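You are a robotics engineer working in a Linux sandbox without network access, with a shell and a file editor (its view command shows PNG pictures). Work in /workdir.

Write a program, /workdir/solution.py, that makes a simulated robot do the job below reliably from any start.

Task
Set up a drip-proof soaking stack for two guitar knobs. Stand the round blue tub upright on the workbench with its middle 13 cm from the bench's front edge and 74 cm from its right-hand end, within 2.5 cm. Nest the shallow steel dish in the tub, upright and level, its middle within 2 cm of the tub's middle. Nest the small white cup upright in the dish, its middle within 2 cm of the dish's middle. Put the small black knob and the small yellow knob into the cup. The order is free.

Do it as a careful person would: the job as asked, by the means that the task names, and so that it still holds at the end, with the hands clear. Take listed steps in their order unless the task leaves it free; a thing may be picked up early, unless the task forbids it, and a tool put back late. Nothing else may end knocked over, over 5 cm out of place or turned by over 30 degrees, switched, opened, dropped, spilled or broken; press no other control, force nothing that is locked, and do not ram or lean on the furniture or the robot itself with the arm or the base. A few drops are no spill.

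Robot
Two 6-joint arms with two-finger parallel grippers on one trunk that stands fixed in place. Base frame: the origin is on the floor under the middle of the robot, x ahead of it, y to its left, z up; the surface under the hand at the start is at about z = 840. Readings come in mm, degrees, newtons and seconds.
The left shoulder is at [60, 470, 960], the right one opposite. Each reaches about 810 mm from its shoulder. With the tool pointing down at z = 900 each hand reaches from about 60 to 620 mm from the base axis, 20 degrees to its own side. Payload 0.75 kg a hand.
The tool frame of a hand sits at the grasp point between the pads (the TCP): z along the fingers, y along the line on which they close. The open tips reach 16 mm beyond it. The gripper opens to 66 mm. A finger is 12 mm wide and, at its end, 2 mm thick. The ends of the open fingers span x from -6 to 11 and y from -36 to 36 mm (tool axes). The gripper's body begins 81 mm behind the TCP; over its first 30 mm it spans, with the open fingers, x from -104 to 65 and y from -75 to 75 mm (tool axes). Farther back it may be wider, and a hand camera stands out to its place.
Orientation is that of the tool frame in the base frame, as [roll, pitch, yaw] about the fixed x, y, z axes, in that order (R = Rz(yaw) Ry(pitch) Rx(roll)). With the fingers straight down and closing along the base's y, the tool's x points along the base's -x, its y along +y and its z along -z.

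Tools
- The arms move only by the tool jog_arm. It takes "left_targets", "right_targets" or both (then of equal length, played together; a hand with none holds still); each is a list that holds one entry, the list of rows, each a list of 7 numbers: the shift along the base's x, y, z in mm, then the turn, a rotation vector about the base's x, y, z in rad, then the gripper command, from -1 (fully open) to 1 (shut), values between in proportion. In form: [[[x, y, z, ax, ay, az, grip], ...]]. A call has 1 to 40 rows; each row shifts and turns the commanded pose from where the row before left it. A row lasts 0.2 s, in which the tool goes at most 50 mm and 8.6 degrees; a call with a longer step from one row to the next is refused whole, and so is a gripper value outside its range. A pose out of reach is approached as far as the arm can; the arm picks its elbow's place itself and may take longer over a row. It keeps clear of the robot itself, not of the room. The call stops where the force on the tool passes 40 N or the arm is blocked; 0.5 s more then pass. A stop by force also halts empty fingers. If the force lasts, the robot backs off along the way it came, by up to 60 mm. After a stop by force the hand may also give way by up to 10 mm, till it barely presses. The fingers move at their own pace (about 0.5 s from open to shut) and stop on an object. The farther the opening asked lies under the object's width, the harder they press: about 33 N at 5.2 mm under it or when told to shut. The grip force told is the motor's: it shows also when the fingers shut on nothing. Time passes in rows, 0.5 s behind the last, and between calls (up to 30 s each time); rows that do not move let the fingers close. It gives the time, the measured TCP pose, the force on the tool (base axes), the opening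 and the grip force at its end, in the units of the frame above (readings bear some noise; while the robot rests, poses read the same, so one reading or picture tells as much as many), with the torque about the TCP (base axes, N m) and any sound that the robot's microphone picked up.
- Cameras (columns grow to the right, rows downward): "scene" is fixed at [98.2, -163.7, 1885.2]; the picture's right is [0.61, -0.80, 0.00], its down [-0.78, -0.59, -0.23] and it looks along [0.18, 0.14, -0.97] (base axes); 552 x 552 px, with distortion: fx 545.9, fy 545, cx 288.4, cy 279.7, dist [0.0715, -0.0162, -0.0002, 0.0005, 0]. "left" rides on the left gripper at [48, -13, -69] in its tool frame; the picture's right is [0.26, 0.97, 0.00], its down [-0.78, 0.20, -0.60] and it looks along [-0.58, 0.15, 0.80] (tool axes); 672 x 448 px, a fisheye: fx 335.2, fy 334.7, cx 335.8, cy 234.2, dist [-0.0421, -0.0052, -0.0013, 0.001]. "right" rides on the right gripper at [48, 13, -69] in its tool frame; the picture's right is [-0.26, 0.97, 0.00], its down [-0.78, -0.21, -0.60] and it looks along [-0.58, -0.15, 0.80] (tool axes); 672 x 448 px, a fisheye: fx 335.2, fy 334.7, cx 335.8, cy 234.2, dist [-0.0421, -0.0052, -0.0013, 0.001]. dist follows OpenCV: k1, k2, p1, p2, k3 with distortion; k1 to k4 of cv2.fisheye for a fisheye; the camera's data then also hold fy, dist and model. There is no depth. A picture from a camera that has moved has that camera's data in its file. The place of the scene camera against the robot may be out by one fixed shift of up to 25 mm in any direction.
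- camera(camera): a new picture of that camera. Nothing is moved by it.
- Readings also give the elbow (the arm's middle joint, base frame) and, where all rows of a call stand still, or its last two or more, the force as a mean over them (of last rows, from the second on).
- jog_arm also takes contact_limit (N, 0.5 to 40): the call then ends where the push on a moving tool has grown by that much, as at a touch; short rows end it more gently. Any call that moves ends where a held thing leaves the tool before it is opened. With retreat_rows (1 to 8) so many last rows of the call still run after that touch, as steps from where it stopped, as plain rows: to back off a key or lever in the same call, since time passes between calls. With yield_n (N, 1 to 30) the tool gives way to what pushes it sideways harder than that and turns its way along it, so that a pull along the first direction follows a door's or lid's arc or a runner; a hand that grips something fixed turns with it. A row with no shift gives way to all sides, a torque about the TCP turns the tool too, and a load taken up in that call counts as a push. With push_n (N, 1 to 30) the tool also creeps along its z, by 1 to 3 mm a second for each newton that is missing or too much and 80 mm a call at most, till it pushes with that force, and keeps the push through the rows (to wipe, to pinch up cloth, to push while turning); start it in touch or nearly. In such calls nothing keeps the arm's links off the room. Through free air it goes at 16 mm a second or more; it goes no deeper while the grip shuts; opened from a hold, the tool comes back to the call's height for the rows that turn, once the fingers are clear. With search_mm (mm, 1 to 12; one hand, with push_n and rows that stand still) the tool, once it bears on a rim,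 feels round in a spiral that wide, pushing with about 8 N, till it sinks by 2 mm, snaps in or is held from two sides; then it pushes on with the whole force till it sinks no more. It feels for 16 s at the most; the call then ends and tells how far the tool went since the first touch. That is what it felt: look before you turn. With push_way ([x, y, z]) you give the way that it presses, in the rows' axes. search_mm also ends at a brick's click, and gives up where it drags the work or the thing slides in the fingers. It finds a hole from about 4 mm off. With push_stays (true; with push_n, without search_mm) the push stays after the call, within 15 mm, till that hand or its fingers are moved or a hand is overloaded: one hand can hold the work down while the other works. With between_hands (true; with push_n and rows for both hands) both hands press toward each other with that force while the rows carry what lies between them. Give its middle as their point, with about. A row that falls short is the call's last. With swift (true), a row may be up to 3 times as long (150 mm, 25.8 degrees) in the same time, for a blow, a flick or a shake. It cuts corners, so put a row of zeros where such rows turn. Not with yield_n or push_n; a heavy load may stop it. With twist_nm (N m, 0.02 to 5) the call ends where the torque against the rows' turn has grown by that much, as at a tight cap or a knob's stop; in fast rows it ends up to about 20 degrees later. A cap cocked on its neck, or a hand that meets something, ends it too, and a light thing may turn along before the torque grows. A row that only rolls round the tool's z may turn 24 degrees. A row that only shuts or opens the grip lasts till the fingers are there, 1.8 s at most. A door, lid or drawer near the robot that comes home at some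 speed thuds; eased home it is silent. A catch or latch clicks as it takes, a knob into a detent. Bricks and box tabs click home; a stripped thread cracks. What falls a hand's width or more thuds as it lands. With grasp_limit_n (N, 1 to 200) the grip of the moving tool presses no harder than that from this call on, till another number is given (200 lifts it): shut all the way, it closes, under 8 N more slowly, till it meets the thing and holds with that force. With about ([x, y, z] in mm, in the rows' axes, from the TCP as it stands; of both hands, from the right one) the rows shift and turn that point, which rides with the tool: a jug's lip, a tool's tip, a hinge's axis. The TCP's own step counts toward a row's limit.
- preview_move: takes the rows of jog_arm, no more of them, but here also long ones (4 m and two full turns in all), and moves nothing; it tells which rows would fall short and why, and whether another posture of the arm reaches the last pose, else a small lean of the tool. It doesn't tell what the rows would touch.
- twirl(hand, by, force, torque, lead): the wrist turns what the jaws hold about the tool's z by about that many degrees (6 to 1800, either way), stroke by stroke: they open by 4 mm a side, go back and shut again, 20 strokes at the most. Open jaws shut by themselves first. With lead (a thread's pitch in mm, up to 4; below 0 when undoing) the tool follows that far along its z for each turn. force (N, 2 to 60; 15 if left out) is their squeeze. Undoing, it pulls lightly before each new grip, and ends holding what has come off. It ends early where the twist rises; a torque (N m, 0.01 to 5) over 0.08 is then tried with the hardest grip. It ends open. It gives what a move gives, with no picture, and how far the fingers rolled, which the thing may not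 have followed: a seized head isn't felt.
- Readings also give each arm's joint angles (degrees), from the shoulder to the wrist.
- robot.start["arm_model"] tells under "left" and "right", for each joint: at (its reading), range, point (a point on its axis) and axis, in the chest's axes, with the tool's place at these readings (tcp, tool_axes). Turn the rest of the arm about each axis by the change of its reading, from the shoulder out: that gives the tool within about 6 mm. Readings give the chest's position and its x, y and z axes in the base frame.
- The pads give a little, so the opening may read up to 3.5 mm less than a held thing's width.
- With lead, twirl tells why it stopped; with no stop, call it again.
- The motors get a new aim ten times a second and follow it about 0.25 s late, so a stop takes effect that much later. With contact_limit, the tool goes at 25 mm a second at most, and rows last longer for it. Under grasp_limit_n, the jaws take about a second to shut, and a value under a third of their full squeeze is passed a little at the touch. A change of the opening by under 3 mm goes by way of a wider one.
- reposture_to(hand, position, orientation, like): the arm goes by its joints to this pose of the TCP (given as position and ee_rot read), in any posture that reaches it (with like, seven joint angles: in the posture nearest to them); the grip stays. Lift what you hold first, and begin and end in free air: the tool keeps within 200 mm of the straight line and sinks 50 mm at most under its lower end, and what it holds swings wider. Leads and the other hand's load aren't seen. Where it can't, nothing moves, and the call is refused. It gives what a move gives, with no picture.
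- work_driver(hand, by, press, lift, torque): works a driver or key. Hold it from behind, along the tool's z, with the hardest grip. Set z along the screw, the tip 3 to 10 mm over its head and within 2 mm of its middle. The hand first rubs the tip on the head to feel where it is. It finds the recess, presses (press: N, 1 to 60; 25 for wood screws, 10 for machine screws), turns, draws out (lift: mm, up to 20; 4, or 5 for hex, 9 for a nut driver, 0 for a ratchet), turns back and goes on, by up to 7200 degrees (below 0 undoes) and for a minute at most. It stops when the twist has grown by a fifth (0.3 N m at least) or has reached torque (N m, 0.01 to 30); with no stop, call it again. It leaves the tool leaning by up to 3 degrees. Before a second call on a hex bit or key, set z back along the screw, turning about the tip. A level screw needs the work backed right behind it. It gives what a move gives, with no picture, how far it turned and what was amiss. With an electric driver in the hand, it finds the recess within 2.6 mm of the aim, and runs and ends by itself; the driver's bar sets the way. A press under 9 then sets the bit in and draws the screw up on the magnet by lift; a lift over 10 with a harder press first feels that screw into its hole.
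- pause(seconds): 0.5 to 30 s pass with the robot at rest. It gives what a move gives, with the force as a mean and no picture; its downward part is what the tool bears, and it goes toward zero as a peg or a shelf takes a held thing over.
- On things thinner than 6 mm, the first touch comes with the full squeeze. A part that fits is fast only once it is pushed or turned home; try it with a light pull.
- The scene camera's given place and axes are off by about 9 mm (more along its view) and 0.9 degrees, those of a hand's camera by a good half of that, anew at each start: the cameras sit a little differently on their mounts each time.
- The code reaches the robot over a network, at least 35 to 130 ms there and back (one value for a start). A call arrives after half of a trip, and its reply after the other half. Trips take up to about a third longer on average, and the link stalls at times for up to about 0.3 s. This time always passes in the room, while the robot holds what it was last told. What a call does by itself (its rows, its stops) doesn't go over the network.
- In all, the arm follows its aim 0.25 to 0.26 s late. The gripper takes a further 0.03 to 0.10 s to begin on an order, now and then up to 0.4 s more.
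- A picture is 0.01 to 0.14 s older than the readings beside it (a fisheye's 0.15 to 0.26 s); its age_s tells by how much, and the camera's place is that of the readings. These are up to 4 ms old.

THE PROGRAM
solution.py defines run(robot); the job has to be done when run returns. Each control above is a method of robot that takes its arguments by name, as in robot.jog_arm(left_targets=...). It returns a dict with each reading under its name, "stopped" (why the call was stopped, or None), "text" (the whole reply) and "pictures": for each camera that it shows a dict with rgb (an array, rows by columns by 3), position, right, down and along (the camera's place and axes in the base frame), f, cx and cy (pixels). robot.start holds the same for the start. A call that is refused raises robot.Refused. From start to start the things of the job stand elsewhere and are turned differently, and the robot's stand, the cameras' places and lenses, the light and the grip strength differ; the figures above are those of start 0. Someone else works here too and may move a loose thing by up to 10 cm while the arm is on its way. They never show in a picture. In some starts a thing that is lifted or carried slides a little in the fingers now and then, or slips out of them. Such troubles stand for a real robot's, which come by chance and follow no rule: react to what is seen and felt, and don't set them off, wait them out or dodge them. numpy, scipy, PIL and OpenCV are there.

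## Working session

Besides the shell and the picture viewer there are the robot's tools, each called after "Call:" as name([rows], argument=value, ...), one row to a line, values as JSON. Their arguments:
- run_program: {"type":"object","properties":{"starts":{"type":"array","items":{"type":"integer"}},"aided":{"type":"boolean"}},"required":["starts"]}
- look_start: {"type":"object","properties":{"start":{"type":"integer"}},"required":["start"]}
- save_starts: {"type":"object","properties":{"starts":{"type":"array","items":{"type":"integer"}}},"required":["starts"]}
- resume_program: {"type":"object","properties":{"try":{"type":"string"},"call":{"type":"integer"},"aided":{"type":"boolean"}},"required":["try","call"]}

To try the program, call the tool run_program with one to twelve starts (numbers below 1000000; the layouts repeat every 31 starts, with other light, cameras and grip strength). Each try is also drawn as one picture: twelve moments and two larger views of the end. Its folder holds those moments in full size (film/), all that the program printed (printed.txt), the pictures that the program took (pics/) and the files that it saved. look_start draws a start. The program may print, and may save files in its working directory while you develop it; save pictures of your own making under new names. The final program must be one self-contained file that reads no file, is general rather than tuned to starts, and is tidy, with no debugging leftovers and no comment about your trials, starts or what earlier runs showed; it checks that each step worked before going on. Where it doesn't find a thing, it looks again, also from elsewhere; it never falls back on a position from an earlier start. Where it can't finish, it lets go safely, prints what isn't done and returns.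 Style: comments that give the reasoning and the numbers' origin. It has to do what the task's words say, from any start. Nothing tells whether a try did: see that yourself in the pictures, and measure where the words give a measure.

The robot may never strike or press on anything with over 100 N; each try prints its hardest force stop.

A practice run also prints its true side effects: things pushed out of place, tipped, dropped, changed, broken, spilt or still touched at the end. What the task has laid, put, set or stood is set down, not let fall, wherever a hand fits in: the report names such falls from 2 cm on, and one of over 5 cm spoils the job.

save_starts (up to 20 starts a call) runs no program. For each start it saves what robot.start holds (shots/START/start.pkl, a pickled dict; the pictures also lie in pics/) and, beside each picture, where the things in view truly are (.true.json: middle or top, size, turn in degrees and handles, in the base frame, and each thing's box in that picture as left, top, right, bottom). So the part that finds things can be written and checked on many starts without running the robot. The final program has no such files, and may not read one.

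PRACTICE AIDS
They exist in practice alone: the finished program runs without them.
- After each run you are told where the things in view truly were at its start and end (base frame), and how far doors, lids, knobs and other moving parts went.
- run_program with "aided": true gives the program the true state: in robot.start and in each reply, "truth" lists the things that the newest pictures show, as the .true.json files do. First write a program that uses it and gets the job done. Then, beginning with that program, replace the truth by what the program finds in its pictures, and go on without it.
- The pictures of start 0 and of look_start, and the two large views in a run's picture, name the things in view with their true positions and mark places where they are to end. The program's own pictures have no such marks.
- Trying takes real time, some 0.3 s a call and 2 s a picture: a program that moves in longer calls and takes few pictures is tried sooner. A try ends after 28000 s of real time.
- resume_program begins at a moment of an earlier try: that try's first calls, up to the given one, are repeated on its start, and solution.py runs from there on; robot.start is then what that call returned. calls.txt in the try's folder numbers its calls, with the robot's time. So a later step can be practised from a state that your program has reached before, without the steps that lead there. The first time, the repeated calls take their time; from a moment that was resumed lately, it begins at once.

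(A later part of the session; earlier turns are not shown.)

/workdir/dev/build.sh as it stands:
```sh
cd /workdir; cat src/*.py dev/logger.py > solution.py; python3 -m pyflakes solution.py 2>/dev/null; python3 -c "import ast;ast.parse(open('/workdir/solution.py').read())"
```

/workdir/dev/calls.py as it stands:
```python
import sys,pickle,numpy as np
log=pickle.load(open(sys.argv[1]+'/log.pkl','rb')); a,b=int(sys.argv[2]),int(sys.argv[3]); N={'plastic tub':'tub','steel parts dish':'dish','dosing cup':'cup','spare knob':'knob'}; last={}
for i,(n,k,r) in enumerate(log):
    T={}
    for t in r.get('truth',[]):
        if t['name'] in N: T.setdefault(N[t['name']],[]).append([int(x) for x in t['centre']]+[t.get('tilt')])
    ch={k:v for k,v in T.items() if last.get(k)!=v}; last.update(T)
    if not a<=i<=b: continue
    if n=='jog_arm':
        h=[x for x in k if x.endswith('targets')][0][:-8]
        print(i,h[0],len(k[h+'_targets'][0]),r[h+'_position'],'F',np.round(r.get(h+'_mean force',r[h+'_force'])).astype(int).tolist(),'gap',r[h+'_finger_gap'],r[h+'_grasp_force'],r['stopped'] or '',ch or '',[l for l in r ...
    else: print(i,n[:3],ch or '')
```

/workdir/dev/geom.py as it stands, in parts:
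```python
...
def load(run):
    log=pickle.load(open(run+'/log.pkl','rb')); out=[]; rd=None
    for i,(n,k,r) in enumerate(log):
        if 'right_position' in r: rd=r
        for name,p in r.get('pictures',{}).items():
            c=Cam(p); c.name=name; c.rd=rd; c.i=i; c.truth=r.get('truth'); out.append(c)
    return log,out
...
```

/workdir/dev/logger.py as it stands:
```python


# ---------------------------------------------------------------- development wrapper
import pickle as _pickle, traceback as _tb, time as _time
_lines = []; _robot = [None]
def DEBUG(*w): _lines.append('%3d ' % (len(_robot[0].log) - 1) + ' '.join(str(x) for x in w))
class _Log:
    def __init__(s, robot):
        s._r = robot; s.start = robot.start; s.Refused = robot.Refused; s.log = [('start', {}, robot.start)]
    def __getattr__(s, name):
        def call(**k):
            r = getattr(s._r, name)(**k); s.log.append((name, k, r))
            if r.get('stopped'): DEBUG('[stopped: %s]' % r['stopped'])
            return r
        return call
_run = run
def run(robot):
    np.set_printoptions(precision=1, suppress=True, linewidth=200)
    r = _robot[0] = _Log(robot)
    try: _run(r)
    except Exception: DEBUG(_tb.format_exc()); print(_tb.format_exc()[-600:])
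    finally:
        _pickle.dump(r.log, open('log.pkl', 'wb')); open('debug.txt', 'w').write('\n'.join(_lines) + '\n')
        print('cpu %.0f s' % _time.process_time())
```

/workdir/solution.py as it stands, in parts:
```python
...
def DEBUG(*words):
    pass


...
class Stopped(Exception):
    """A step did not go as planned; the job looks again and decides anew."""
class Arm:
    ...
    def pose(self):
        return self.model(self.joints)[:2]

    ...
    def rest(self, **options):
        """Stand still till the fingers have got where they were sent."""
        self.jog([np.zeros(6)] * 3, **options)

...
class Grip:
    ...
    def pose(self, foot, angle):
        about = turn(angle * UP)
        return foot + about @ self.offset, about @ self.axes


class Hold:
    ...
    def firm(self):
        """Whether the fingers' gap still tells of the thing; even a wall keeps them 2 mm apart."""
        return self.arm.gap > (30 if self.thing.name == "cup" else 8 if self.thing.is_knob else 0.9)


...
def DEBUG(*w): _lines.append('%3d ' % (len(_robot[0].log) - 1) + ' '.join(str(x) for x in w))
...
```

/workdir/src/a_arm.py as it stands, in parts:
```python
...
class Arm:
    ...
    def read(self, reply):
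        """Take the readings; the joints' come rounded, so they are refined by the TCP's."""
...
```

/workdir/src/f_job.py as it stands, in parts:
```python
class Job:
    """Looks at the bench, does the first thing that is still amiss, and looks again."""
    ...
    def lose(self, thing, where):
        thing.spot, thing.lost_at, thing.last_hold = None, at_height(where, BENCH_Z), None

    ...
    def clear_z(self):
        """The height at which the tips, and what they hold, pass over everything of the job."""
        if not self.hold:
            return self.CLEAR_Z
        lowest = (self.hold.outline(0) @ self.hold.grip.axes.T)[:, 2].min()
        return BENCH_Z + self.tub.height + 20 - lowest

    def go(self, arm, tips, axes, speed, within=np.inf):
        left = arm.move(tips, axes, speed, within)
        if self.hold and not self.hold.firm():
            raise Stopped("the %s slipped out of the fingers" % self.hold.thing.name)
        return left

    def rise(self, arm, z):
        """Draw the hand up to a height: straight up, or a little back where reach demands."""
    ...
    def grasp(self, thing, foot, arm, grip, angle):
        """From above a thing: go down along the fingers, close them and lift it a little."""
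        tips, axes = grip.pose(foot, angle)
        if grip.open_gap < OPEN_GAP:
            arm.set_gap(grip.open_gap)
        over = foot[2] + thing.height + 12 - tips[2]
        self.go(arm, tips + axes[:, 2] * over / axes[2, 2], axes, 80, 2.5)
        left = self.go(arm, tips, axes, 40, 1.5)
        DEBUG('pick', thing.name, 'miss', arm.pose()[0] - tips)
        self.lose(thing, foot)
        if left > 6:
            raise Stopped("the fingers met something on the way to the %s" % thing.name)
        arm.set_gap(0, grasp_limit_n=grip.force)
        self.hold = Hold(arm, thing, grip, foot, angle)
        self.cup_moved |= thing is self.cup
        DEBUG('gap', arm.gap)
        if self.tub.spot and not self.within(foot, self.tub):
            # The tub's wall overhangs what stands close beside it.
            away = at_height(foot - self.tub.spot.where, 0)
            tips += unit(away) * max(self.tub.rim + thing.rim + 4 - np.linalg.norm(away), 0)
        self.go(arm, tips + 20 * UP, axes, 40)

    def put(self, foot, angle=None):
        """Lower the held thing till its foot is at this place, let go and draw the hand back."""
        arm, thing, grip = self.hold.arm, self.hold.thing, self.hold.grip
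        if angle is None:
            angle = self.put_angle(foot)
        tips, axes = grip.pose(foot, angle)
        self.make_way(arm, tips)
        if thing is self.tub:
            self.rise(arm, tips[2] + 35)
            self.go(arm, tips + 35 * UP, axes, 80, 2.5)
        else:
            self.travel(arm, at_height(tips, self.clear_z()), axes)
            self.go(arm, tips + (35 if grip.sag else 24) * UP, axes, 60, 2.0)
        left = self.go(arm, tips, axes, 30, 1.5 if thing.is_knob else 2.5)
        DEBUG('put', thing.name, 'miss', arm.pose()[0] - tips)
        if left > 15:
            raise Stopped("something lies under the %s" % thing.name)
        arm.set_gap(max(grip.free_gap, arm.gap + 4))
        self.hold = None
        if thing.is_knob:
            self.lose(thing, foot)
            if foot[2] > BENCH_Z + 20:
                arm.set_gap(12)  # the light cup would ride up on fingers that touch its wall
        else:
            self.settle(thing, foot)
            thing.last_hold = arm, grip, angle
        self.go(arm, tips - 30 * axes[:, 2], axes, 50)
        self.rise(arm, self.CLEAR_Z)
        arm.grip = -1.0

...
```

```bash
cd /workdir && cat > dev/slips.py <<'E'
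import sys,pickle,numpy as np,glob
N={'plastic tub':'tub','steel parts dish':'dish','dosing cup':'cup','spare knob':'knob'}
for run in sys.argv[1:]:
    try: log=pickle.load(open(run+'/log.pkl','rb'))
    except Exception: continue
    for i,(n,k,r) in enumerate(log):
        if r.get('stopped') and 'left the tool' in r['stopped']:
            print(run,i,r['stopped'][:30])
            for j in range(i-3,i+1):
                n2,k2,r2=log[j]
                if n2!='jog_arm': continue
                h=[x for x in k2 if x.endswith('targets')][0][:-8]
                print('   ',j,'t',r2['t'],len(k2[h+'_targets'][0]),r2[h+'_position'],r2[h+'_finger_gap'],[(N[t['name']],[int(x) for x in t['centre']],t.get('tilt')) for t in r2.get('truth',[]) if t['name'] in N and np.hypot(*(np.array(t['centre'][:2])-r2[h+'_position'][:2]))<130], [l for l in r2['text'].split('\n') if 'sound' in l or 'heard' in l or 'thud' in l])
E
python3 dev/slips.py runs/00[5-9]_* runs/01*_* | cut -c1-260
```

```text
runs/010_start12 239 stopped in row 7 (right hand):
    236 t 669.0 3 [381.9, -277.8, 863.9] 25.6 [('dish', [390, -229, 852], 0)] []
    237 t 670.3 3 [382.6, -276.9, 864.9] 6.3 [('dish', [393, -232, 852], 1)] []
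    238 t 672.3 7 [382.8, -277.5, 883.9] 3.3 [('dish', [394, -235, 861], 14)] []
    239 t 674.5 10 [383.9, -277.0, 950.5] 0.0 [('dish', [394, -231, 852], 0)] []
runs/013_start100 115 stopped in row 10 (right hand)
    112 t 296.9 8 [341.5, -287.9, 866.0] 25.5 [('dish', [385, -261, 852], 0), ('cup', [232, -270, 868], 0), ('knob', [231, -271, 863], 0), ('knob', [232, -270, 850], 0)] []
    113 t 298.5 3 [342.3, -287.8, 865.5] 6.7 [('dish', [385, -262, 852], 0), ('cup', [232, -270, 868], 0), ('knob', [231, -271, 863], 0), ('knob', [232, -270, 850], 0)] []
    114 t 300.6 7 [342.7, -286.4, 887.1] 3.9 [('dish', [383, -263, 862], 16), ('cup', [232, -270, 868], 0), ('knob', [231, -271, 863], 0), ('knob', [232, -270, 850], 0)] []
    115 t 303.8 10 [341.1, -286.6, 983.5] 0.0 [('dish', [317, -306, 852], 0), ('cup', [232, -270, 868], 0), ('knob', [231, -271, 863], 0), ('knob', [232, -270, 850], 0)] []
```

View /workdir/runs/013_start100/film.png

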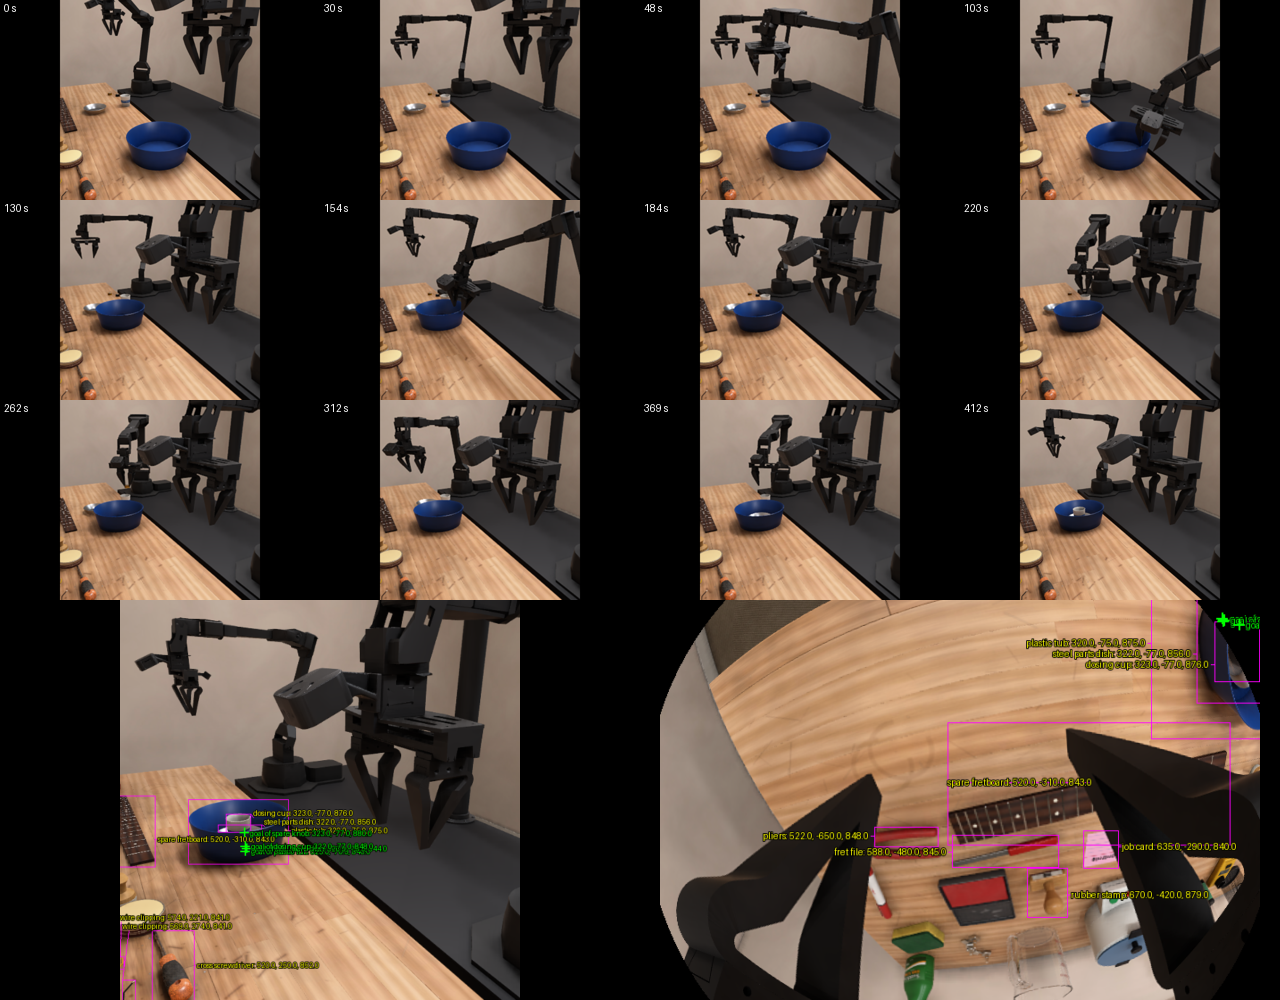

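```bash
cd /workdir && cat > dev/carry.py <<'E'
import sys,pickle,numpy as np,re
N={'plastic tub':'tub','steel parts dish':'dish','dosing cup':'cup','spare knob':'knob'}
what=sys.argv[1]
for run in sys.argv[2:]:
    try: log=pickle.load(open(run+'/log.pkl','rb'))
    except Exception: continue
    d=open(run+'/debug.txt').read()
    for m in re.finditer(r'(\d+) pick %s.* miss (.*)'%what,d):
        i=int(m.group(1))+1; out=[]
        for j in range(i,i+12):
            n,k,r=log[j]
            if n!='jog_arm': continue
            h=[x for x in k if x.endswith('targets')][0][:-8]
            if j==i: hand=h; f=r[h+'_grasp_force']
            if h!=hand: continue
            if k[h+'_targets'][0][0][6]<0.99: break
            t=[t for t in r.get('truth',[]) if N.get(t['name'])==what.split()[-1]]
            t=min(t,key=lambda t:np.hypot(*(np.array(t['centre'][:2])-r[h+'_position'][:2]))) if t else None
            out.append('%.1f/%s/%s'%(r[h+'_finger_gap'],t and int(t['tilt']),t and int(r[h+'_position'][2]-t['centre'][2])))
        print(run[5:],m.group(2),f,' '.join(out))
E
python3 dev/carry.py dish runs/01*_* | cut -c1-200
```

```text
010_start10 [2.4 0.3 1.5] 16.8 0.0/46/-4 0.0/0/16 0.0/0/17
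010_start10 [-0.8  0.3 -0.5] 22.0 5.4/0/15 2.6/15/27 2.2/19/30 2.2/18/31 2.2/19/30 2.2/18/30 2.2/19/31 2.2/19/31 3.9/5/20 5.2/2/17 5.7/0/15
010_start12 [ 0.  -0.7 -0.3] 24.5 6.3/1/12 3.3/14/22 0.0/0/98 0.0/0/97
010_start14 [ 0.1 -0.6 -0.3] 27.0 5.5/0/13 2.7/15/24 2.0/19/28 2.0/18/28 2.0/18/28 2.0/18/28 3.8/5/18 4.8/1/15 5.6/0/14
010_start2 [-0.1  0.3  1.1] 31.1 5.9/0/13 3.1/13/23 2.4/19/28 2.4/18/25 2.4/18/25 2.4/18/26 2.4/18/25 3.9/5/14 5.2/1/12 5.6/0/11
010_start3 [-0.2 -0.2 -0.1] 24.2 10.4/0/13 7.1/12/22 7.0/15/25 7.0/14/24 7.0/13/24 7.0/13/24 8.0/6/18 9.2/2/15
010_start4 [-0.6 -0.2  0.5] 29.2 7.0/0/13 4.0/15/26 3.4/19/29 3.4/18/28 3.4/19/29 3.4/19/28 3.4/19/29 3.4/19/28 5.6/5/18 6.2/1/15
010_start6 [3.3 0.7 9.7] 0.0 
010_start6 [6.4 1.9 9.4] 0.0 
010_start6 [5.4 4.2 9.3] 0.1 
010_start6 [4.  2.9 9.8] 0.1 
010_start6 [4.3 4.1 9.5] 0.1 
010_start7 [3.8 1.5 9.2] 0.1 
010_start7 [-0.   0.1 -0.2] 20.4 10.8/0/12 7.6/11/21 7.5/16/24 7.4/14/23 7.4/14/24 7.4/15/23 7.4/15/24 9.4/4/16 10.2/1/14 10.6/0/12
010_start9 [ 0.8 -0.7 -0.5] 32.8 7.2/0/11 3.8/15/22 3.4/19/26 3.4/19/25 3.4/19/25 3.4/18/24 3.4/19/24 4.8/6/14 6.6/2/10
011_start10 [ 1.   0.1 -0.2] 22.0 6.5/1/17 4.1/13/26 3.7/19/31 3.7/18/31 3.7/19/31 3.3/19/31 3.3/18/31 5.7/4/19 6.6/1/17
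011_start12 [ 0.2 -1.3  0.4] 24.6 5.8/0/13 2.9/14/25 2.5/19/28 2.5/18/27 2.5/18/28 2.5/18/28 2.5/18/27 4.5/5/16 5.5/1/13
011_start13 [-0.5  0.1 -0.3] 21.0 6.9/0/12 4.1/13/23 3.3/19/28 3.3/19/27 3.3/19/27 3.3/19/27 3.3/19/27 5.7/5/16 6.8/1/12
011_start14 [-0.2 -0.3 -0.6] 27.2 5.4/0/13 2.7/15/25 2.3/19/28 2.3/18/29 2.3/19/30 2.3/18/29 4.0/5/19 5.4/1/15
011_start15 [-0.7  0.5 -0.6] 20.9 6.0/0/15 2.9/15/27 2.4/19/30 2.1/19/33 2.1/20/33 2.1/19/34 2.1/19/33 5.0/2/19 5.3/0/17 5.3/0/17 5.4/0/17
011_start16 [ 0.3  0.1 -1. ] 25.7 7.2/0/13 4.2/13/24 3.4/20/30 3.4/19/29 3.4/19/29 3.5/20/30 3.5/19/29 3.5/19/29 5.2/5/18 6.5/1/15
011_start3 [-0.5 -0.8 -0.6] 23.7 6.1/1/14 3.0/15/25 2.4/19/29 2.4/19/29 2.4/19/29 2.4/19/29 2.4/19/28 4.3/7/19 5.6/2/15
011_start6 [ 0.2 -1.1 -0.1] 27.9 5.9/0/10 2.2/15/21 2.4/19/25 2.4/18/24 2.4/18/24 2.4/18/25 4.0/6/14 4.9/3/12 5.6/1/10
011_start7 [ 0.  -0.9  0.3] 19.7 6.9/0/13 4.4/14/23 3.8/19/27 3.8/18/26 3.8/19/27 3.8/19/28 3.8/19/28 6.0/4/16 6.6/1/13
011_start9 [-0.8  0.5  0.3] 33.3 6.8/0/13 3.5/15/24 3.3/19/28 3.3/19/28 3.3/19/27 3.3/19/26 3.3/19/27 5.1/4/15 6.5/1/12
012_start16 [0.4 1.2 0.2] 25.3 5.7/0/13 2.6/14/24 2.5/18/28 2.5/18/28 2.5/17/27 2.5/18/27 4.9/4/17 5.6/1/14
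012_start16 [0.  0.9 1. ] 25.9 6.4/0/13 3.2/15/26 3.2/18/28 3.2/18/27 3.2/18/28 5.8/2/16 6.3/0/13
012_start16 [0.2 0.  0.2] 26.4 6.1/0/13 2.5/15/25 2.4/18/27 2.4/18/28 2.4/18/28 2.4/18/28 4.2/5/17 5.3/1/14
012_start17 [-0.  -0.1 -0.7] 33.4 5.6/0/14 2.1/16/27 2.0/19/28 2.0/18/29 2.0/18/29 2.0/18/29 3.6/7/20 4.5/3/16 4.9/2/15
012_start18 [-0.6 -0.5  0.5] 33.1 6.1/0/14 3.1/16/26 2.7/19/29 2.7/19/29 2.7/19/30 2.7/19/30 4.8/4/19 5.7/1/16 5.8/1/15
012_start8 [ 0.5 -0.4  0.1] 33.3 5.7/4/16 4.1/13/23 3.2/19/28 3.2/18/26 3.2/18/26 3.2/18/27 5.0/6/17 5.9/2/13 6.0/2/13 6.5/0/11
013_start100 [-0.1 -0.1  1.3] 32.9 6.7/0/13 3.9/16/25 0.0/0/131 0.0/0/131
013_start100 [-0.1  1.   0.5] 33.7 6.7/0/13 3.6/15/24 3.2/18/27 3.2/19/28 3.2/19/27 3.2/19/29 3.2/18/28 3.2/19/29 5.3/4/17 5.9/0/14
013_start101 [ 0.2  1.  -0.3] 33.0 6.7/0/12 3.9/15/25 3.5/20/32 3.3/19/32 3.3/19/32 3.3/18/31 3.3/19/32 3.3/19/32 5.4/5/20 6.3/0/15 6.3/0/15
013_start102 [ 1.1  0.4 -0.1] 31.7 6.7/1/13 3.7/14/23 3.2/19/28 3.2/19/26 3.2/19/26 3.2/19/26 3.2/19/27 5.2/5/14 6.5/1/11
013_start103 [-0.6 -0.5  0.1] 28.9 6.9/0/16 3.3/16/29 3.4/19/31 3.4/18/31 3.4/18/31 3.4/18/31 3.4/19/31 3.4/18/32 3.4/19/31 5.2/5/21 6.3/2/18
013_start104 [ 0.1  0.4 -0.9] 24.5 5.4/0/11 1.9/16/24 1.8/18/25 1.8/19/25 1.8/18/25 1.8/18/25 1.8/18/25 4.3/4/13 5.1/2/12 5.2/1/11
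013_start105 [ 0.1  0.7 -0.8] 33.1 5.3/0/12 2.1/17/25 2.1/18/26 2.1/19/26 2.1/18/26 2.1/18/26 4.1/6/16 5.1/2/13
013_start106 [-1.1  0.1 -0.2] 29.8 6.6/0/12 3.7/16/25 3.4/19/27 3.4/18/27 3.4/19/27 3.4/19/29 3.4/19/29 3.4/19/29 5.0/6/19 6.5/0/13
013_start107 [ 0.7  0.3 -0.4] 33.2 6.2/0/10 2.2/18/25 2.2/18/24 2.2/18/26 2.2/18/25 2.2/18/26 3.1/8/18 4.2/5/15 5.0/3/13
013_start108 [ 0.  -0.7 -0.2] 32.4 6.2/0/15 2.7/16/28 2.6/19/30 2.6/19/28 2.6/19/29 2.6/19/29 4.6/6/19 5.9/1/15
013_start109 [ 0.5 -0.1  0.9] 24.6 5.7/0/14 2.5/15/26 2.5/18/31 2.5/18/31 2.5/18/32 2.5/18/31 2.5/18/31 2.5/18/31 4.2/3/18 5.3/0/16
013_start110 [1.1 0.3 0.5] 30.2 5.4/0/16 1.9/15/29 2.2/19/32 2.2/19/32 2.2/18/31 2.2/18/32 2.2/18/31 4.1/5/20 4.9/1/17
013_start111 [ 0.3 -0.5  0.7] 32.9 5.3/3/16 2.9/14/26 2.4/19/29 2.3/19/30 2.3/19/30 2.6/18/30 2.6/19/30 4.5/4/18 5.7/1/16
```

```bash
cd /workdir && cat > dev/endacc.py <<'E'
import sys,pickle,numpy as np,re
np.set_printoptions(precision=1,suppress=True)
rows=[]
for run in sys.argv[1:]:
    log=pickle.load(open(run+'/log.pkl','rb')); T={}; tubs=[]
    for i,(n,k,r) in enumerate(log):
        for t in r.get('truth',[]):
            T[t['name']]=t
            if t['name']=='plastic tub' and (not tubs or tubs[-1][1]!=t['centre'][:2]): tubs.append((i,t['centre'][:2]))
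    d=open(run+'/debug.txt').read(); e=[l for l in d.split('\n') if ' end ' in l][-1]
    v=[np.array(x.replace(',',' ').split(),float)[:2] for x in re.findall(r'\[([-\d., ]+)\]',e)]
    c=lambda n: np.array(T[n].get('centre',T[n].get('top'))[:2])
    g=v[0]-c('workbench front edge'); t=v[1]-c('plastic tub')
    rows.append(np.r_[g,t,g-t,v[1]-v[0]])
    print(run[5:],'goal err',g,'tub err',t,'rel',g-t,'believed off',v[1]-v[0],[(i,[int(x) for x in p]) for i,p in tubs[-2:]])
print(np.mean(rows,0),np.std(rows,0))
E
python3 dev/endacc.py runs/01[123]_* | cut -c1-200
```

```text
011_start10 goal err [-3.5  3.3] tub err [-3.8  4.4] rel [ 0.3 -1.1] believed off [-6.3  2.1] [(72, [324, -15]), (98, [319, -19])]
011_start12 goal err [-1.4 -5.4] tub err [-2.4 -3.9] rel [ 1.  -1.5] believed off [4.  2.5] [(99, [332, -17]), (123, [330, -19])]
011_start13 goal err [-0.5 -1.5] tub err [-1.6  2. ] rel [ 1.1 -3.5] believed off [-1.1  4.5] [(75, [327, 33]), (98, [325, 31])]
011_start14 goal err [0.8 0.2] tub err [-0.7  0.9] rel [ 1.5 -0.7] believed off [-9.5 -3.3] [(122, [366, -25]), (123, [367, -24])]
011_start15 goal err [-2.4 -3. ] tub err [-4.2 -0.6] rel [ 1.8 -2.4] believed off [-4.8 -2.6] [(120, [323, 26]), (121, [322, 25])]
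011_start16 goal err [ 0.3 -3.5] tub err [-1.3 -1.2] rel [ 1.6 -2.3] believed off [-6.6  4.3] [(183, [321, -14]), (193, [320, -18])]
011_start3 goal err [ 0.  -5.2] tub err [-1.5 -0.8] rel [ 1.5 -4.4] believed off [-5.5 -3.6] [(105, [322, -27]), (106, [321, -28])]
011_start6 goal err [ 1.2 -4.2] tub err [-0.4 -2. ] rel [ 1.6 -2.2] believed off [-8.6 -5.8] [(125, [369, 25]), (126, [368, 22])]
011_start7 goal err [ 1.3 -3.5] tub err [ 0.3 -1.4] rel [ 1.  -2.1] believed off [-2.  -3.9] [(129, [325, -75]), (130, [324, -76])]
011_start9 goal err [ 0.  -2.5] tub err [-0.7  0.1] rel [ 0.7 -2.6] believed off [-3.7 -4.4] [(113, [322, -76]), (114, [322, -77])]
012_start16 goal err [-1.5 -2.5] tub err [-2.7  0.5] rel [ 1.2 -3. ] believed off [-10.2  -1. ] [(72, [319, -21]), (138, [316, -24])]
012_start17 goal err [-2.5 -0.8] tub err [-4.5  0. ] rel [ 2.  -0.8] believed off [-9.  -4.2] [(138, [372, -23]), (139, [368, -25])]
012_start18 goal err [ 1.  -2.2] tub err [0.6 1.6] rel [ 0.4 -3.8] believed off [ 0.6 -4.2] [(129, [331, -74]), (132, [326, -78])]
012_start8 goal err [-0.7 -3.8] tub err [-2.4 -0.3] rel [ 1.7 -3.5] believed off [0.3 1.5] [(145, [378, 29]), (146, [377, 28])]
013_start100 goal err [ 1.1 -1.6] tub err [-0.1  0.4] rel [ 1.2 -2. ] believed off [-6.2 -3. ] [(138, [324, -72]), (139, [320, -75])]
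013_start101 goal err [-0.3 -1.9] tub err [-2.5 -0.9] rel [ 2.2 -1. ] believed off [-0.2 -4. ] [(110, [377, 26]), (111, [377, 25])]
013_start102 goal err [ 1.1 -4.4] tub err [ 0.6 -1.1] rel [ 0.5 -3.3] believed off [-7.5 -7.7] [(112, [324, -76]), (113, [318, -81])]
013_start103 goal err [-3.2  0.6] tub err [-4.3  3.6] rel [ 1.1 -3. ] believed off [-7.1  1. ] [(99, [325, -18]), (100, [319, -22])]
013_start104 goal err [ 1.3 -1.8] tub err [ 0.5 -1.2] rel [ 0.8 -0.6] believed off [-3.8 -4.4] [(59, [326, -21]), (127, [322, -25])]
013_start105 goal err [-1.  -2.5] tub err [-3.  -1.4] rel [ 2.  -1.1] believed off [7.  3.1] [(34, [335, -17]), (100, [334, -18])]
013_start106 goal err [-0.8 -4.2] tub err [-1.8 -0.3] rel [ 1.  -3.9] believed off [ 0.  -0.1] [(96, [329, 28]), (98, [326, 26])]
013_start107 goal err [ 0.9 -2.3] tub err [-0.6 -1.4] rel [ 1.5 -0.9] believed off [ 2.5 -3.1] [(110, [384, -19]), (111, [379, -24])]
013_start108 goal err [-2.8 -0.8] tub err [-4.5  0.8] rel [ 1.7 -1.6] believed off [ 0.3 -5.4] [(110, [328, 27]), (112, [327, 23])]
013_start109 goal err [-1.9 -1.5] tub err [-3.4  0.8] rel [ 1.5 -2.3] believed off [-9.5 -2.7] [(105, [318, -24]), (106, [317, -25])]
013_start110 goal err [-3.  -1.9] tub err [-6.3  1. ] rel [ 3.3 -2.9] believed off [-9.3 -5.1] [(99, [369, -27]), (100, [369, -28])]
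013_start111 goal err [0.3 1.4] tub err [0.4 2.3] rel [-0.1 -0.9] believed off [-0.9 -6.1] [(112, [330, -72]), (114, [324, -77])]
[-0.6 -2.1 -1.9  0.1  1.3 -2.2 -3.7 -2.1] [1.5 2.  1.9 1.7 0.7 1.1 4.6 3.3]
```

```bash
cd /workdir && python3 dev/calls.py runs/013_start102 107 118 | cut -c1-190;  grep -v "reject\|see" runs/013_start102/debug.txt | awk '$1>=99 && $1<=118' | cut -c1-150; python3 dev/calls.py runs/013_start111 109 118 | cut -c1-190;  grep -v "reject\|see" runs/013_start111/debug.txt | awk '$1>=109 && $1<=118' | cut -c1-150
```

```text
107 cam 
108 r 7 [295.5, -118.7, 986.6] F [-9, -15, -6] gap 3.2 31.9  {'dish': [[321, -80, 960, 19]]} 
109 r 12 [299.9, -115.9, 903.5] F [1, 4, 6] gap 3.2 31.8  {'dish': [[325, -77, 877, 19]]} 
110 r 3 [296.4, -118.8, 900.1] F [11, 15, -2] gap 3.2 31.9  {'dish': [[322, -80, 873, 19]]} 
111 r 10 [297.8, -117.7, 873.9] F [1, 4, 11] gap 5.2 31.9  {'tub': [[325, -75, 875, 0]], 'dish': [[325, -76, 859, 5]]} 
112 r 3 [296.4, -119.4, 867.7] F [0, 1, 8] gap 6.5 31.6  {'tub': [[324, -76, 875, 0]], 'dish': [[323, -78, 856, 1]]} 
113 r 3 [293.9, -122.9, 860.8] F [2, 4, 7] gap 15.5 0.0  {'tub': [[318, -81, 875, 0]], 'dish': [[317, -82, 856, 0]]} 
114 r 8 [294.4, -125.0, 895.0] F [2, 1, -9] gap 15.5 0.1   
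115 r 7 [291.7, -124.4, 957.4] F [-1, -1, -10] gap 15.5 0.0   
116 r 22 [299.1, -106.3, 1043.2] F [-11, -18, -9] gap 65.8 0.1   
117 cam 
118 r 14 [297.7, -286.8, 960.1] F [11, 10, 2] gap 65.8 0.0   
100       move right 38 2.5 [-0.7 -0.7  0.3] first 3.0 W 332
102       move right 26 1.5 [ 1.1  0.4 -0.1] first 2.6 W 327
102 pick dish miss [ 1.1  0.4 -0.1]
103 gap 6.7
104       move right 18 inf [-0.4  0.9  0.2] first 1.0 W 334
105       move right 102 inf [-3.9 -0.6 -5.5] first 6.7 W 382
106       move right 172 inf [ 0.9 -5.5 -0.4] first 5.6 W 413
108       move right 62 inf [-0.5  0.   1.7] first 1.8 W 450
110       move right 85 2.0 [-0.1  0.6 -1.6] first 5.2 W 415
112       move right 33 2.5 [-0.3  0.4  1.2] first 7.9 W 404
112 put dish miss [-0.3  0.4  1.2]
114       move right 35 inf [ 0.8 -1.3 -1.3] first 2.0 W 408
115       move right 63 inf [-2.4  0.1 -0.6] first 2.5 W 432
116       move right 523 inf [1.7 0.9 0.9] first 2.1 W 517
117   new spot tub was [325.5 -77.9 840. ]
117   new spot dish was [325.5 -77.9 844. ]
117 step cup
117 plan cup [(22.5, 'right', 40), (21.4, 'right', 40), (13.9, 'right', 40)]
118       move right 291 inf [-0.1  0.3  0.1] first 0.3 W 335
109 r 6 [293.9, -113.3, 989.8] F [-8, -12, -4] gap 2.3 33.0  {'dish': [[322, -76, 959, 19]]} 
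110 r 12 [297.3, -112.1, 907.2] F [2, 3, 6] gap 2.6 33.0  {'dish': [[324, -73, 877, 18]]} 
111 r 3 [296.5, -114.8, 905.4] F [9, 13, -2] gap 2.6 33.1  {'dish': [[323, -76, 875, 19]]} 
112 r 11 [300.4, -114.7, 877.9] F [-1, 1, 11] gap 4.5 32.5  {'tub': [[330, -72, 875, 0]], 'dish': [[327, -73, 859, 4]]} 
113 r 3 [298.4, -115.4, 872.5] F [3, 1, 10] gap 5.7 33.1  {'dish': [[326, -74, 856, 1]]} 
114 r 3 [295.6, -117.7, 864.8] F [0, -1, 4] gap 15.5 0.8  {'tub': [[324, -77, 875, 0]], 'dish': [[321, -78, 856, 0]]} 
115 r 8 [293.8, -119.0, 901.2] F [1, 0, -8] gap 15.4 0.1  {'dish': [[321, -77, 856, 0]]} 
116 r 7 [291.1, -118.0, 961.8] F [-1, 0, -9] gap 15.4 0.0   
117 r 23 [281.5, -73.0, 1045.7] F [-8, -15, -7] gap 65.9 0.1   
118 cam 
109       move right 46 inf [-0.7  0.2  0.4] first 0.8 W 456
111       move right 83 2.0 [-0.2  0.1 -0.7] first 3.1 W 422
113       move right 34 2.5 [0.5 0.4 1.5] first 7.4 W 411
113 put dish miss [0.5 0.4 1.5]
115       move right 36 inf [-0.   0.3  0.6] first 0.7 W 415
116       move right 61 inf [-1.  -0.1 -0.5] first 1.1 W 439
117       move right 565 inf [ 1.3 -0.8 -0.1] first 1.5 W 538
118   new spot tub was [329.1 -71.7 840. ]
118   new spot dish was [329.1 -71.7 844. ]
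118 step cup
118 plan cup [(22.5, 'right', 55), (21.1, 'right', 55), (13.2, 'right', 55)]
```

```bash
cd /workdir && python3 - <<'E'
import re
p='src/f_job.py'; s=open(p).read()
s=s.replace("""        self.cup_moved |= thing is self.cup
        DEBUG('gap', arm.gap)
""","""        self.cup_moved |= thing is self.cup
        DEBUG('gap', arm.gap)
        if not self.hold.firm():
            raise Stopped("the fingers closed on nothing where the %s was" % thing.name)
""")
s=s.replace("""        left = self.go(arm, tips, axes, 30, 1.5 if thing.is_knob else 2.5)
""","""        # A thing that hangs askew resists being levelled: creeping on would only wind the arm up.
        left = self.go(arm, tips, axes, 30, np.inf if grip.sag else 1.5 if thing.is_knob else 2.5)
""")
open(p,'w').write(s)
E
cat > dev/hook_drop.py <<'E'

_nest_look = Job.look
_drops = {'dish': 3, 'cup': 5}
def _look(self, arm, *a, **k):
    h = self.hold
    if h and _drops.get(h.thing.name, 0) > 0:
        _drops[h.thing.name] -= 1
        h.thing.tries = 8
        self.rise(arm, self.clear_z() - 15 * (_drops[h.thing.name] % 3))
        arm.grip = -1.0
        arm.rest(); arm.rest()
        DEBUG('FORCED drop', h.thing.name)
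        self.lose(h.thing, arm.pose()[0]); self.hold = None
        raise Stopped('forced drop')
    return _nest_look(self, arm, *a, **k)
Job.look = _look
E
sh dev/build.sh && cat dev/hook_drop.py >> solution.py
```

```text
(no output)
```

Call:
run_program(starts=[112,113,114,115], aided=true)

```text
start 112: the program ran to its end; ended at 550 s after 229 calls; force stops 0; side effects: none; picture: runs/014_start112/film.png
truly, at the start (base frame, mm): plastic tub middle [343.0, 285.0, 875.0], turned 11.0 degrees; workbench front edge top [325.0, -20.0, 840.0], turned -90.0 degrees; steel parts dish middle [391.0, -244.0, 852.0], turned 32.0 degrees; floor tub top [343.0, 285.0, 844.0], turned 11.0 degrees; dosing cup middle [273.0, -208.0, 868.0], turned -164.0 degrees; parts dish top [391.0, -244.0, 844.0], turned 32.0 degrees; spare knob middle [309.0, -405.0, 846.0], turned 159.0 degrees; spare knob middle [254.0, -421.0, 846.0], turned -112.0 degrees; masking tape scrap middle [520.0, 455.0, 841.0]; cross screwdriver middle [520.0, 300.0, 852.0], turned -86.0 degrees; spare fretboard middle [520.0, -260.0, 843.0], turned -88.0 degrees; masking tape scrap middle [595.0, 445.0, 841.0]; wiring jig middle [640.0, 315.0, 860.0], turned -90.0 degrees; fret file middle [588.0, -430.0, 845.0], turned -86.0 degrees; job card middle [635.0, -240.0, 840.0]; polish tin middle [540.0, 180.0, 850.0], turned -90.0 degrees
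truly, at the end (base frame, mm): plastic tub middle [319.0, -26.0, 875.0], turned -23.0 degrees; workbench front edge top [325.0, -20.0, 840.0], turned -90.0 degrees; steel parts dish middle [318.0, -27.0, 856.0], turned 48.0 degrees; floor tub top [319.0, -26.0, 844.0], turned -23.0 degrees; dosing cup middle [318.0, -28.0, 876.0], turned -153.0 degrees; parts dish top [318.0, -27.0, 848.0], turned 48.0 degrees; spare knob middle [317.0, -24.0, 858.0], turned 118.0 degrees; spare knob middle [282.0, -359.0, 846.0], turned -104.0 degrees; masking tape scrap middle [520.0, 455.0, 841.0]; pliers middle [522.0, -600.0, 848.0], turned -100.0 degrees; cross screwdriver middle [520.0, 300.0, 852.0], turned -86.0 degrees; fret file middle [588.0, -430.0, 845.0], turned -86.0 degrees; masking tape scrap middle [595.0, 445.0, 841.0]; spare fretboard middle [520.0, -260.0, 843.0], turned -88.0 degrees; wire clipping middle [574.0, 271.0, 841.0], turned 70.0 degrees; ground wire middle [647.0, 314.0, 886.0], turned to 3.9 degrees (shut 0.0, open 12.0)
truly, parts that move: ground wire turns from 0 (shut) to 12 (open) degrees: 3.9 at the start, 3.9 to 3.9 on the way, 3.9 at the end; top tool cabinet drawer slides from 0 (shut) to 365 (open) mm: 0 at the start, 0 to 0 on the way, 0 at the end; second tool cabinet drawer slides from 0 (shut) to 365 (open) mm: 0 at the start, 0 to 0 on the way, 0 at the end
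the black knob has been moved
the yellow knob is not where it was
forced drop
forced drop
forced drop
forced drop
forced drop
forced drop
forced drop
forced drop
cpu 99 s

start 113: the program ran to its end; ended at 681 s after 281 calls; force stops 0; side effects: dose cup was dropped, not set down; dosing cup was let fall 7 cm into its place; picture: runs/014_start113/film.png
truly, at the start (base frame, mm): plastic tub middle [332.0, 125.0, 875.0], turned 79.0 degrees; workbench front edge top [325.0, -20.0, 840.0], turned -90.0 degrees; steel parts dish middle [393.0, -226.0, 852.0], turned 25.0 degrees; floor tub top [332.0, 125.0, 844.0], turned 79.0 degrees; dosing cup middle [241.0, -245.0, 868.0], turned -134.0 degrees; parts dish top [393.0, -226.0, 844.0], turned 25.0 degrees; spare knob middle [317.0, -412.0, 846.0], turned 26.0 degrees; spare knob middle [212.0, -313.0, 846.0], turned 87.0 degrees; masking tape scrap middle [520.0, 455.0, 841.0]; cross screwdriver middle [520.0, 300.0, 852.0], turned -86.0 degrees; masking tape scrap middle [595.0, 445.0, 841.0]; pliers middle [522.0, -600.0, 848.0], turned -100.0 degrees; fret file middle [588.0, -430.0, 845.0], turned -86.0 degrees; spare fretboard middle [520.0, -260.0, 843.0], turned -88.0 degrees; wiring jig middle [640.0, 315.0, 860.0], turned -90.0 degrees; polish tin middle [540.0, 180.0, 850.0], turned -90.0 degrees
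truly, at the end (base frame, mm): plastic tub middle [326.0, -21.0, 875.0], turned 79.0 degrees; workbench front edge top [325.0, -20.0, 840.0], turned -90.0 degrees; steel parts dish middle [326.0, -24.0, 856.0], turned 72.0 degrees; floor tub top [326.0, -21.0, 844.0], turned 79.0 degrees; dosing cup middle [238.0, -241.0, 868.0], turned -128.0 degrees; parts dish top [326.0, -24.0, 848.0], turned 72.0 degrees; spare knob middle [239.0, -238.0, 850.0], turned 88.0 degrees; spare knob middle [212.0, -313.0, 846.0], turned 87.0 degrees; masking tape scrap middle [520.0, 455.0, 841.0]; pliers middle [522.0, -600.0, 848.0], turned -100.0 degrees; cross screwdriver middle [520.0, 300.0, 852.0], turned -86.0 degrees; masking tape scrap middle [595.0, 445.0, 841.0]; fret file middle [588.0, -430.0, 845.0], turned -86.0 degrees; spare fretboard middle [520.0, -260.0, 843.0], turned -88.0 degrees; ground wire middle [647.0, 314.0, 886.0], turned to 3.9 degrees (shut 0.0, open 12.0); wiring jig middle [640.0, 315.0, 860.0], turned -90.0 degrees
truly, parts that move: ground wire turns from 0 (shut) to 12 (open) degrees: 3.9 at the start, 3.9 to 3.9 on the way, 3.9 at the end; top tool cabinet drawer slides from 0 (shut) to 365 (open) mm: 0 at the start, 0 to 0 on the way, 0 at the end
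the black knob was not found
the black knob was not found
something lies under the tub
something lies under the tub
something lies under the tub
forced drop
forced drop
the dish has been moved
the dish has been moved
forced drop
the right hand was stopped: stopped in row 6 (right hand): the held thing left the tool; the commanded pose is now the measured one
forced drop
forced drop
forced drop
forced drop
not done: the black knob was not seen in its place
not done: the cup was not seen in its place
cpu 106 s

start 114: the program ran to its end; ended at 620 s after 243 calls; force stops 0; side effects: dose cup tipped; dose cup was dropped, not set down; dosing cup was let fall 7 cm into its place; picture: runs/014_start114/film.png
truly, at the start (base frame, mm): plastic tub middle [311.0, 128.0, 875.0], turned 99.0 degrees; workbench front edge top [325.0, -70.0, 840.0], turned -90.0 degrees; steel parts dish middle [382.0, -294.0, 852.0], turned 95.0 degrees; floor tub top [311.0, 128.0, 844.0], turned 99.0 degrees; dosing cup middle [232.0, -331.0, 868.0], turned 120.0 degrees; parts dish top [382.0, -294.0, 844.0], turned 95.0 degrees; spare knob middle [294.0, -314.0, 846.0], turned -132.0 degrees; spare knob middle [311.0, -436.0, 846.0], turned 102.0 degrees; spare fretboard middle [520.0, -310.0, 843.0], turned -88.0 degrees; masking tape scrap middle [520.0, 405.0, 841.0]; fret file middle [588.0, -480.0, 845.0], turned -86.0 degrees; cross screwdriver middle [520.0, 250.0, 852.0], turned -86.0 degrees; masking tape scrap middle [595.0, 395.0, 841.0]; pliers middle [522.0, -650.0, 848.0], turned -100.0 degrees
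truly, at the end (base frame, mm): plastic tub middle [323.0, -73.0, 875.0], turned 88.0 degrees; workbench front edge top [325.0, -70.0, 840.0], turned -90.0 degrees; steel parts dish middle [324.0, -73.0, 856.0], turned 95.0 degrees; floor tub top [323.0, -73.0, 844.0], turned 88.0 degrees; dosing cup middle [295.0, -309.0, 862.0], turned 96.0 degrees; parts dish top [324.0, -73.0, 848.0], turned 95.0 degrees; spare knob middle [346.0, -290.0, 846.0], turned -117.0 degrees; masking tape scrap middle [520.0, 405.0, 841.0]; spare fretboard middle [520.0, -310.0, 843.0], turned -88.0 degrees; pliers middle [522.0, -650.0, 848.0], turned -100.0 degrees; fret file middle [588.0, -480.0, 845.0], turned -86.0 degrees; cross screwdriver middle [520.0, 250.0, 852.0], turned -86.0 degrees; masking tape scrap middle [595.0, 395.0, 841.0]; wire clipping middle [574.0, 320.0, 841.0], turned -70.0 degrees; wire clipping middle [569.0, 274.0, 841.0], turned -115.0 degrees; rubber stamp middle [670.0, -420.0, 879.0], turned -90.0 degrees
truly, parts that move: ground wire turns from 0 (shut) to 12 (open) degrees: 3.9 at the start, 3.9 to 3.9 on the way, 3.9 at the end
forced drop
the fingers closed on nothing where the dish was
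forced drop
forced drop
the right hand was stopped: stopped in row 7 (right hand): the held thing left the tool; the commanded pose is now the measured one
forced drop
the cup was not found
the cup was not found
not done: the cup was not seen in its place
cpu 99 s

start 115: the program ran to its end; ended at 581 s after 251 calls; force stops 0; side effects: none; picture: runs/014_start115/film.png
truly, at the start (base frame, mm): plastic tub middle [412.0, 200.0, 875.0], turned 74.0 degrees; workbench front edge top [375.0, -20.0, 840.0], turned -90.0 degrees; steel parts dish middle [427.0, -230.0, 852.0], turned -5.0 degrees; floor tub top [412.0, 200.0, 844.0], turned 74.0 degrees; dosing cup middle [319.0, -239.0, 868.0], turned -10.0 degrees; parts dish top [427.0, -230.0, 844.0], turned -5.0 degrees; spare knob middle [397.0, -422.0, 846.0], turned 63.0 degrees; spare knob middle [342.0, -361.0, 846.0], turned -9.0 degrees; masking tape scrap middle [570.0, 455.0, 841.0]; cross screwdriver middle [570.0, 300.0, 852.0], turned -86.0 degrees; masking tape scrap middle [645.0, 445.0, 841.0]; spare fretboard middle [570.0, -260.0, 843.0], turned -88.0 degrees; wiring jig middle [690.0, 315.0, 860.0], turned -90.0 degrees; fret file middle [638.0, -430.0, 845.0], turned -86.0 degrees; polish tin middle [590.0, 180.0, 850.0], turned -90.0 degrees; pliers middle [572.0, -600.0, 848.0], turned -100.0 degrees
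truly, at the end (base frame, mm): plastic tub middle [379.0, -18.0, 875.0], turned 58.0 degrees; steel parts dish middle [376.0, -21.0, 856.0], turned 17.0 degrees; floor tub top [379.0, -18.0, 844.0], turned 58.0 degrees; dosing cup middle [374.0, -20.0, 876.0], turned 3.0 degrees; parts dish top [376.0, -21.0, 848.0], turned 17.0 degrees; spare knob middle [368.0, -21.0, 871.0], turned 89.0 degrees; spare knob middle [371.0, -18.0, 858.0], turned 26.0 degrees; masking tape scrap middle [570.0, 455.0, 841.0]; pliers middle [572.0, -600.0, 848.0], turned -100.0 degrees; cross screwdriver middle [570.0, 300.0, 852.0], turned -86.0 degrees; spare fretboard middle [570.0, -260.0, 843.0], turned -88.0 degrees; fret file middle [638.0, -430.0, 845.0], turned -86.0 degrees; wire clipping middle [624.0, 271.0, 841.0], turned 70.0 degrees
truly, parts that move: ground wire turns from 0 (shut) to 12 (open) degrees: 3.9 at the start, 3.9 to 3.9 on the way, 3.9 at the end
the fingers closed on nothing where the tub was
forced drop
forced drop
forced drop
forced drop
forced drop
forced drop
forced drop
forced drop
cpu 93 s
```

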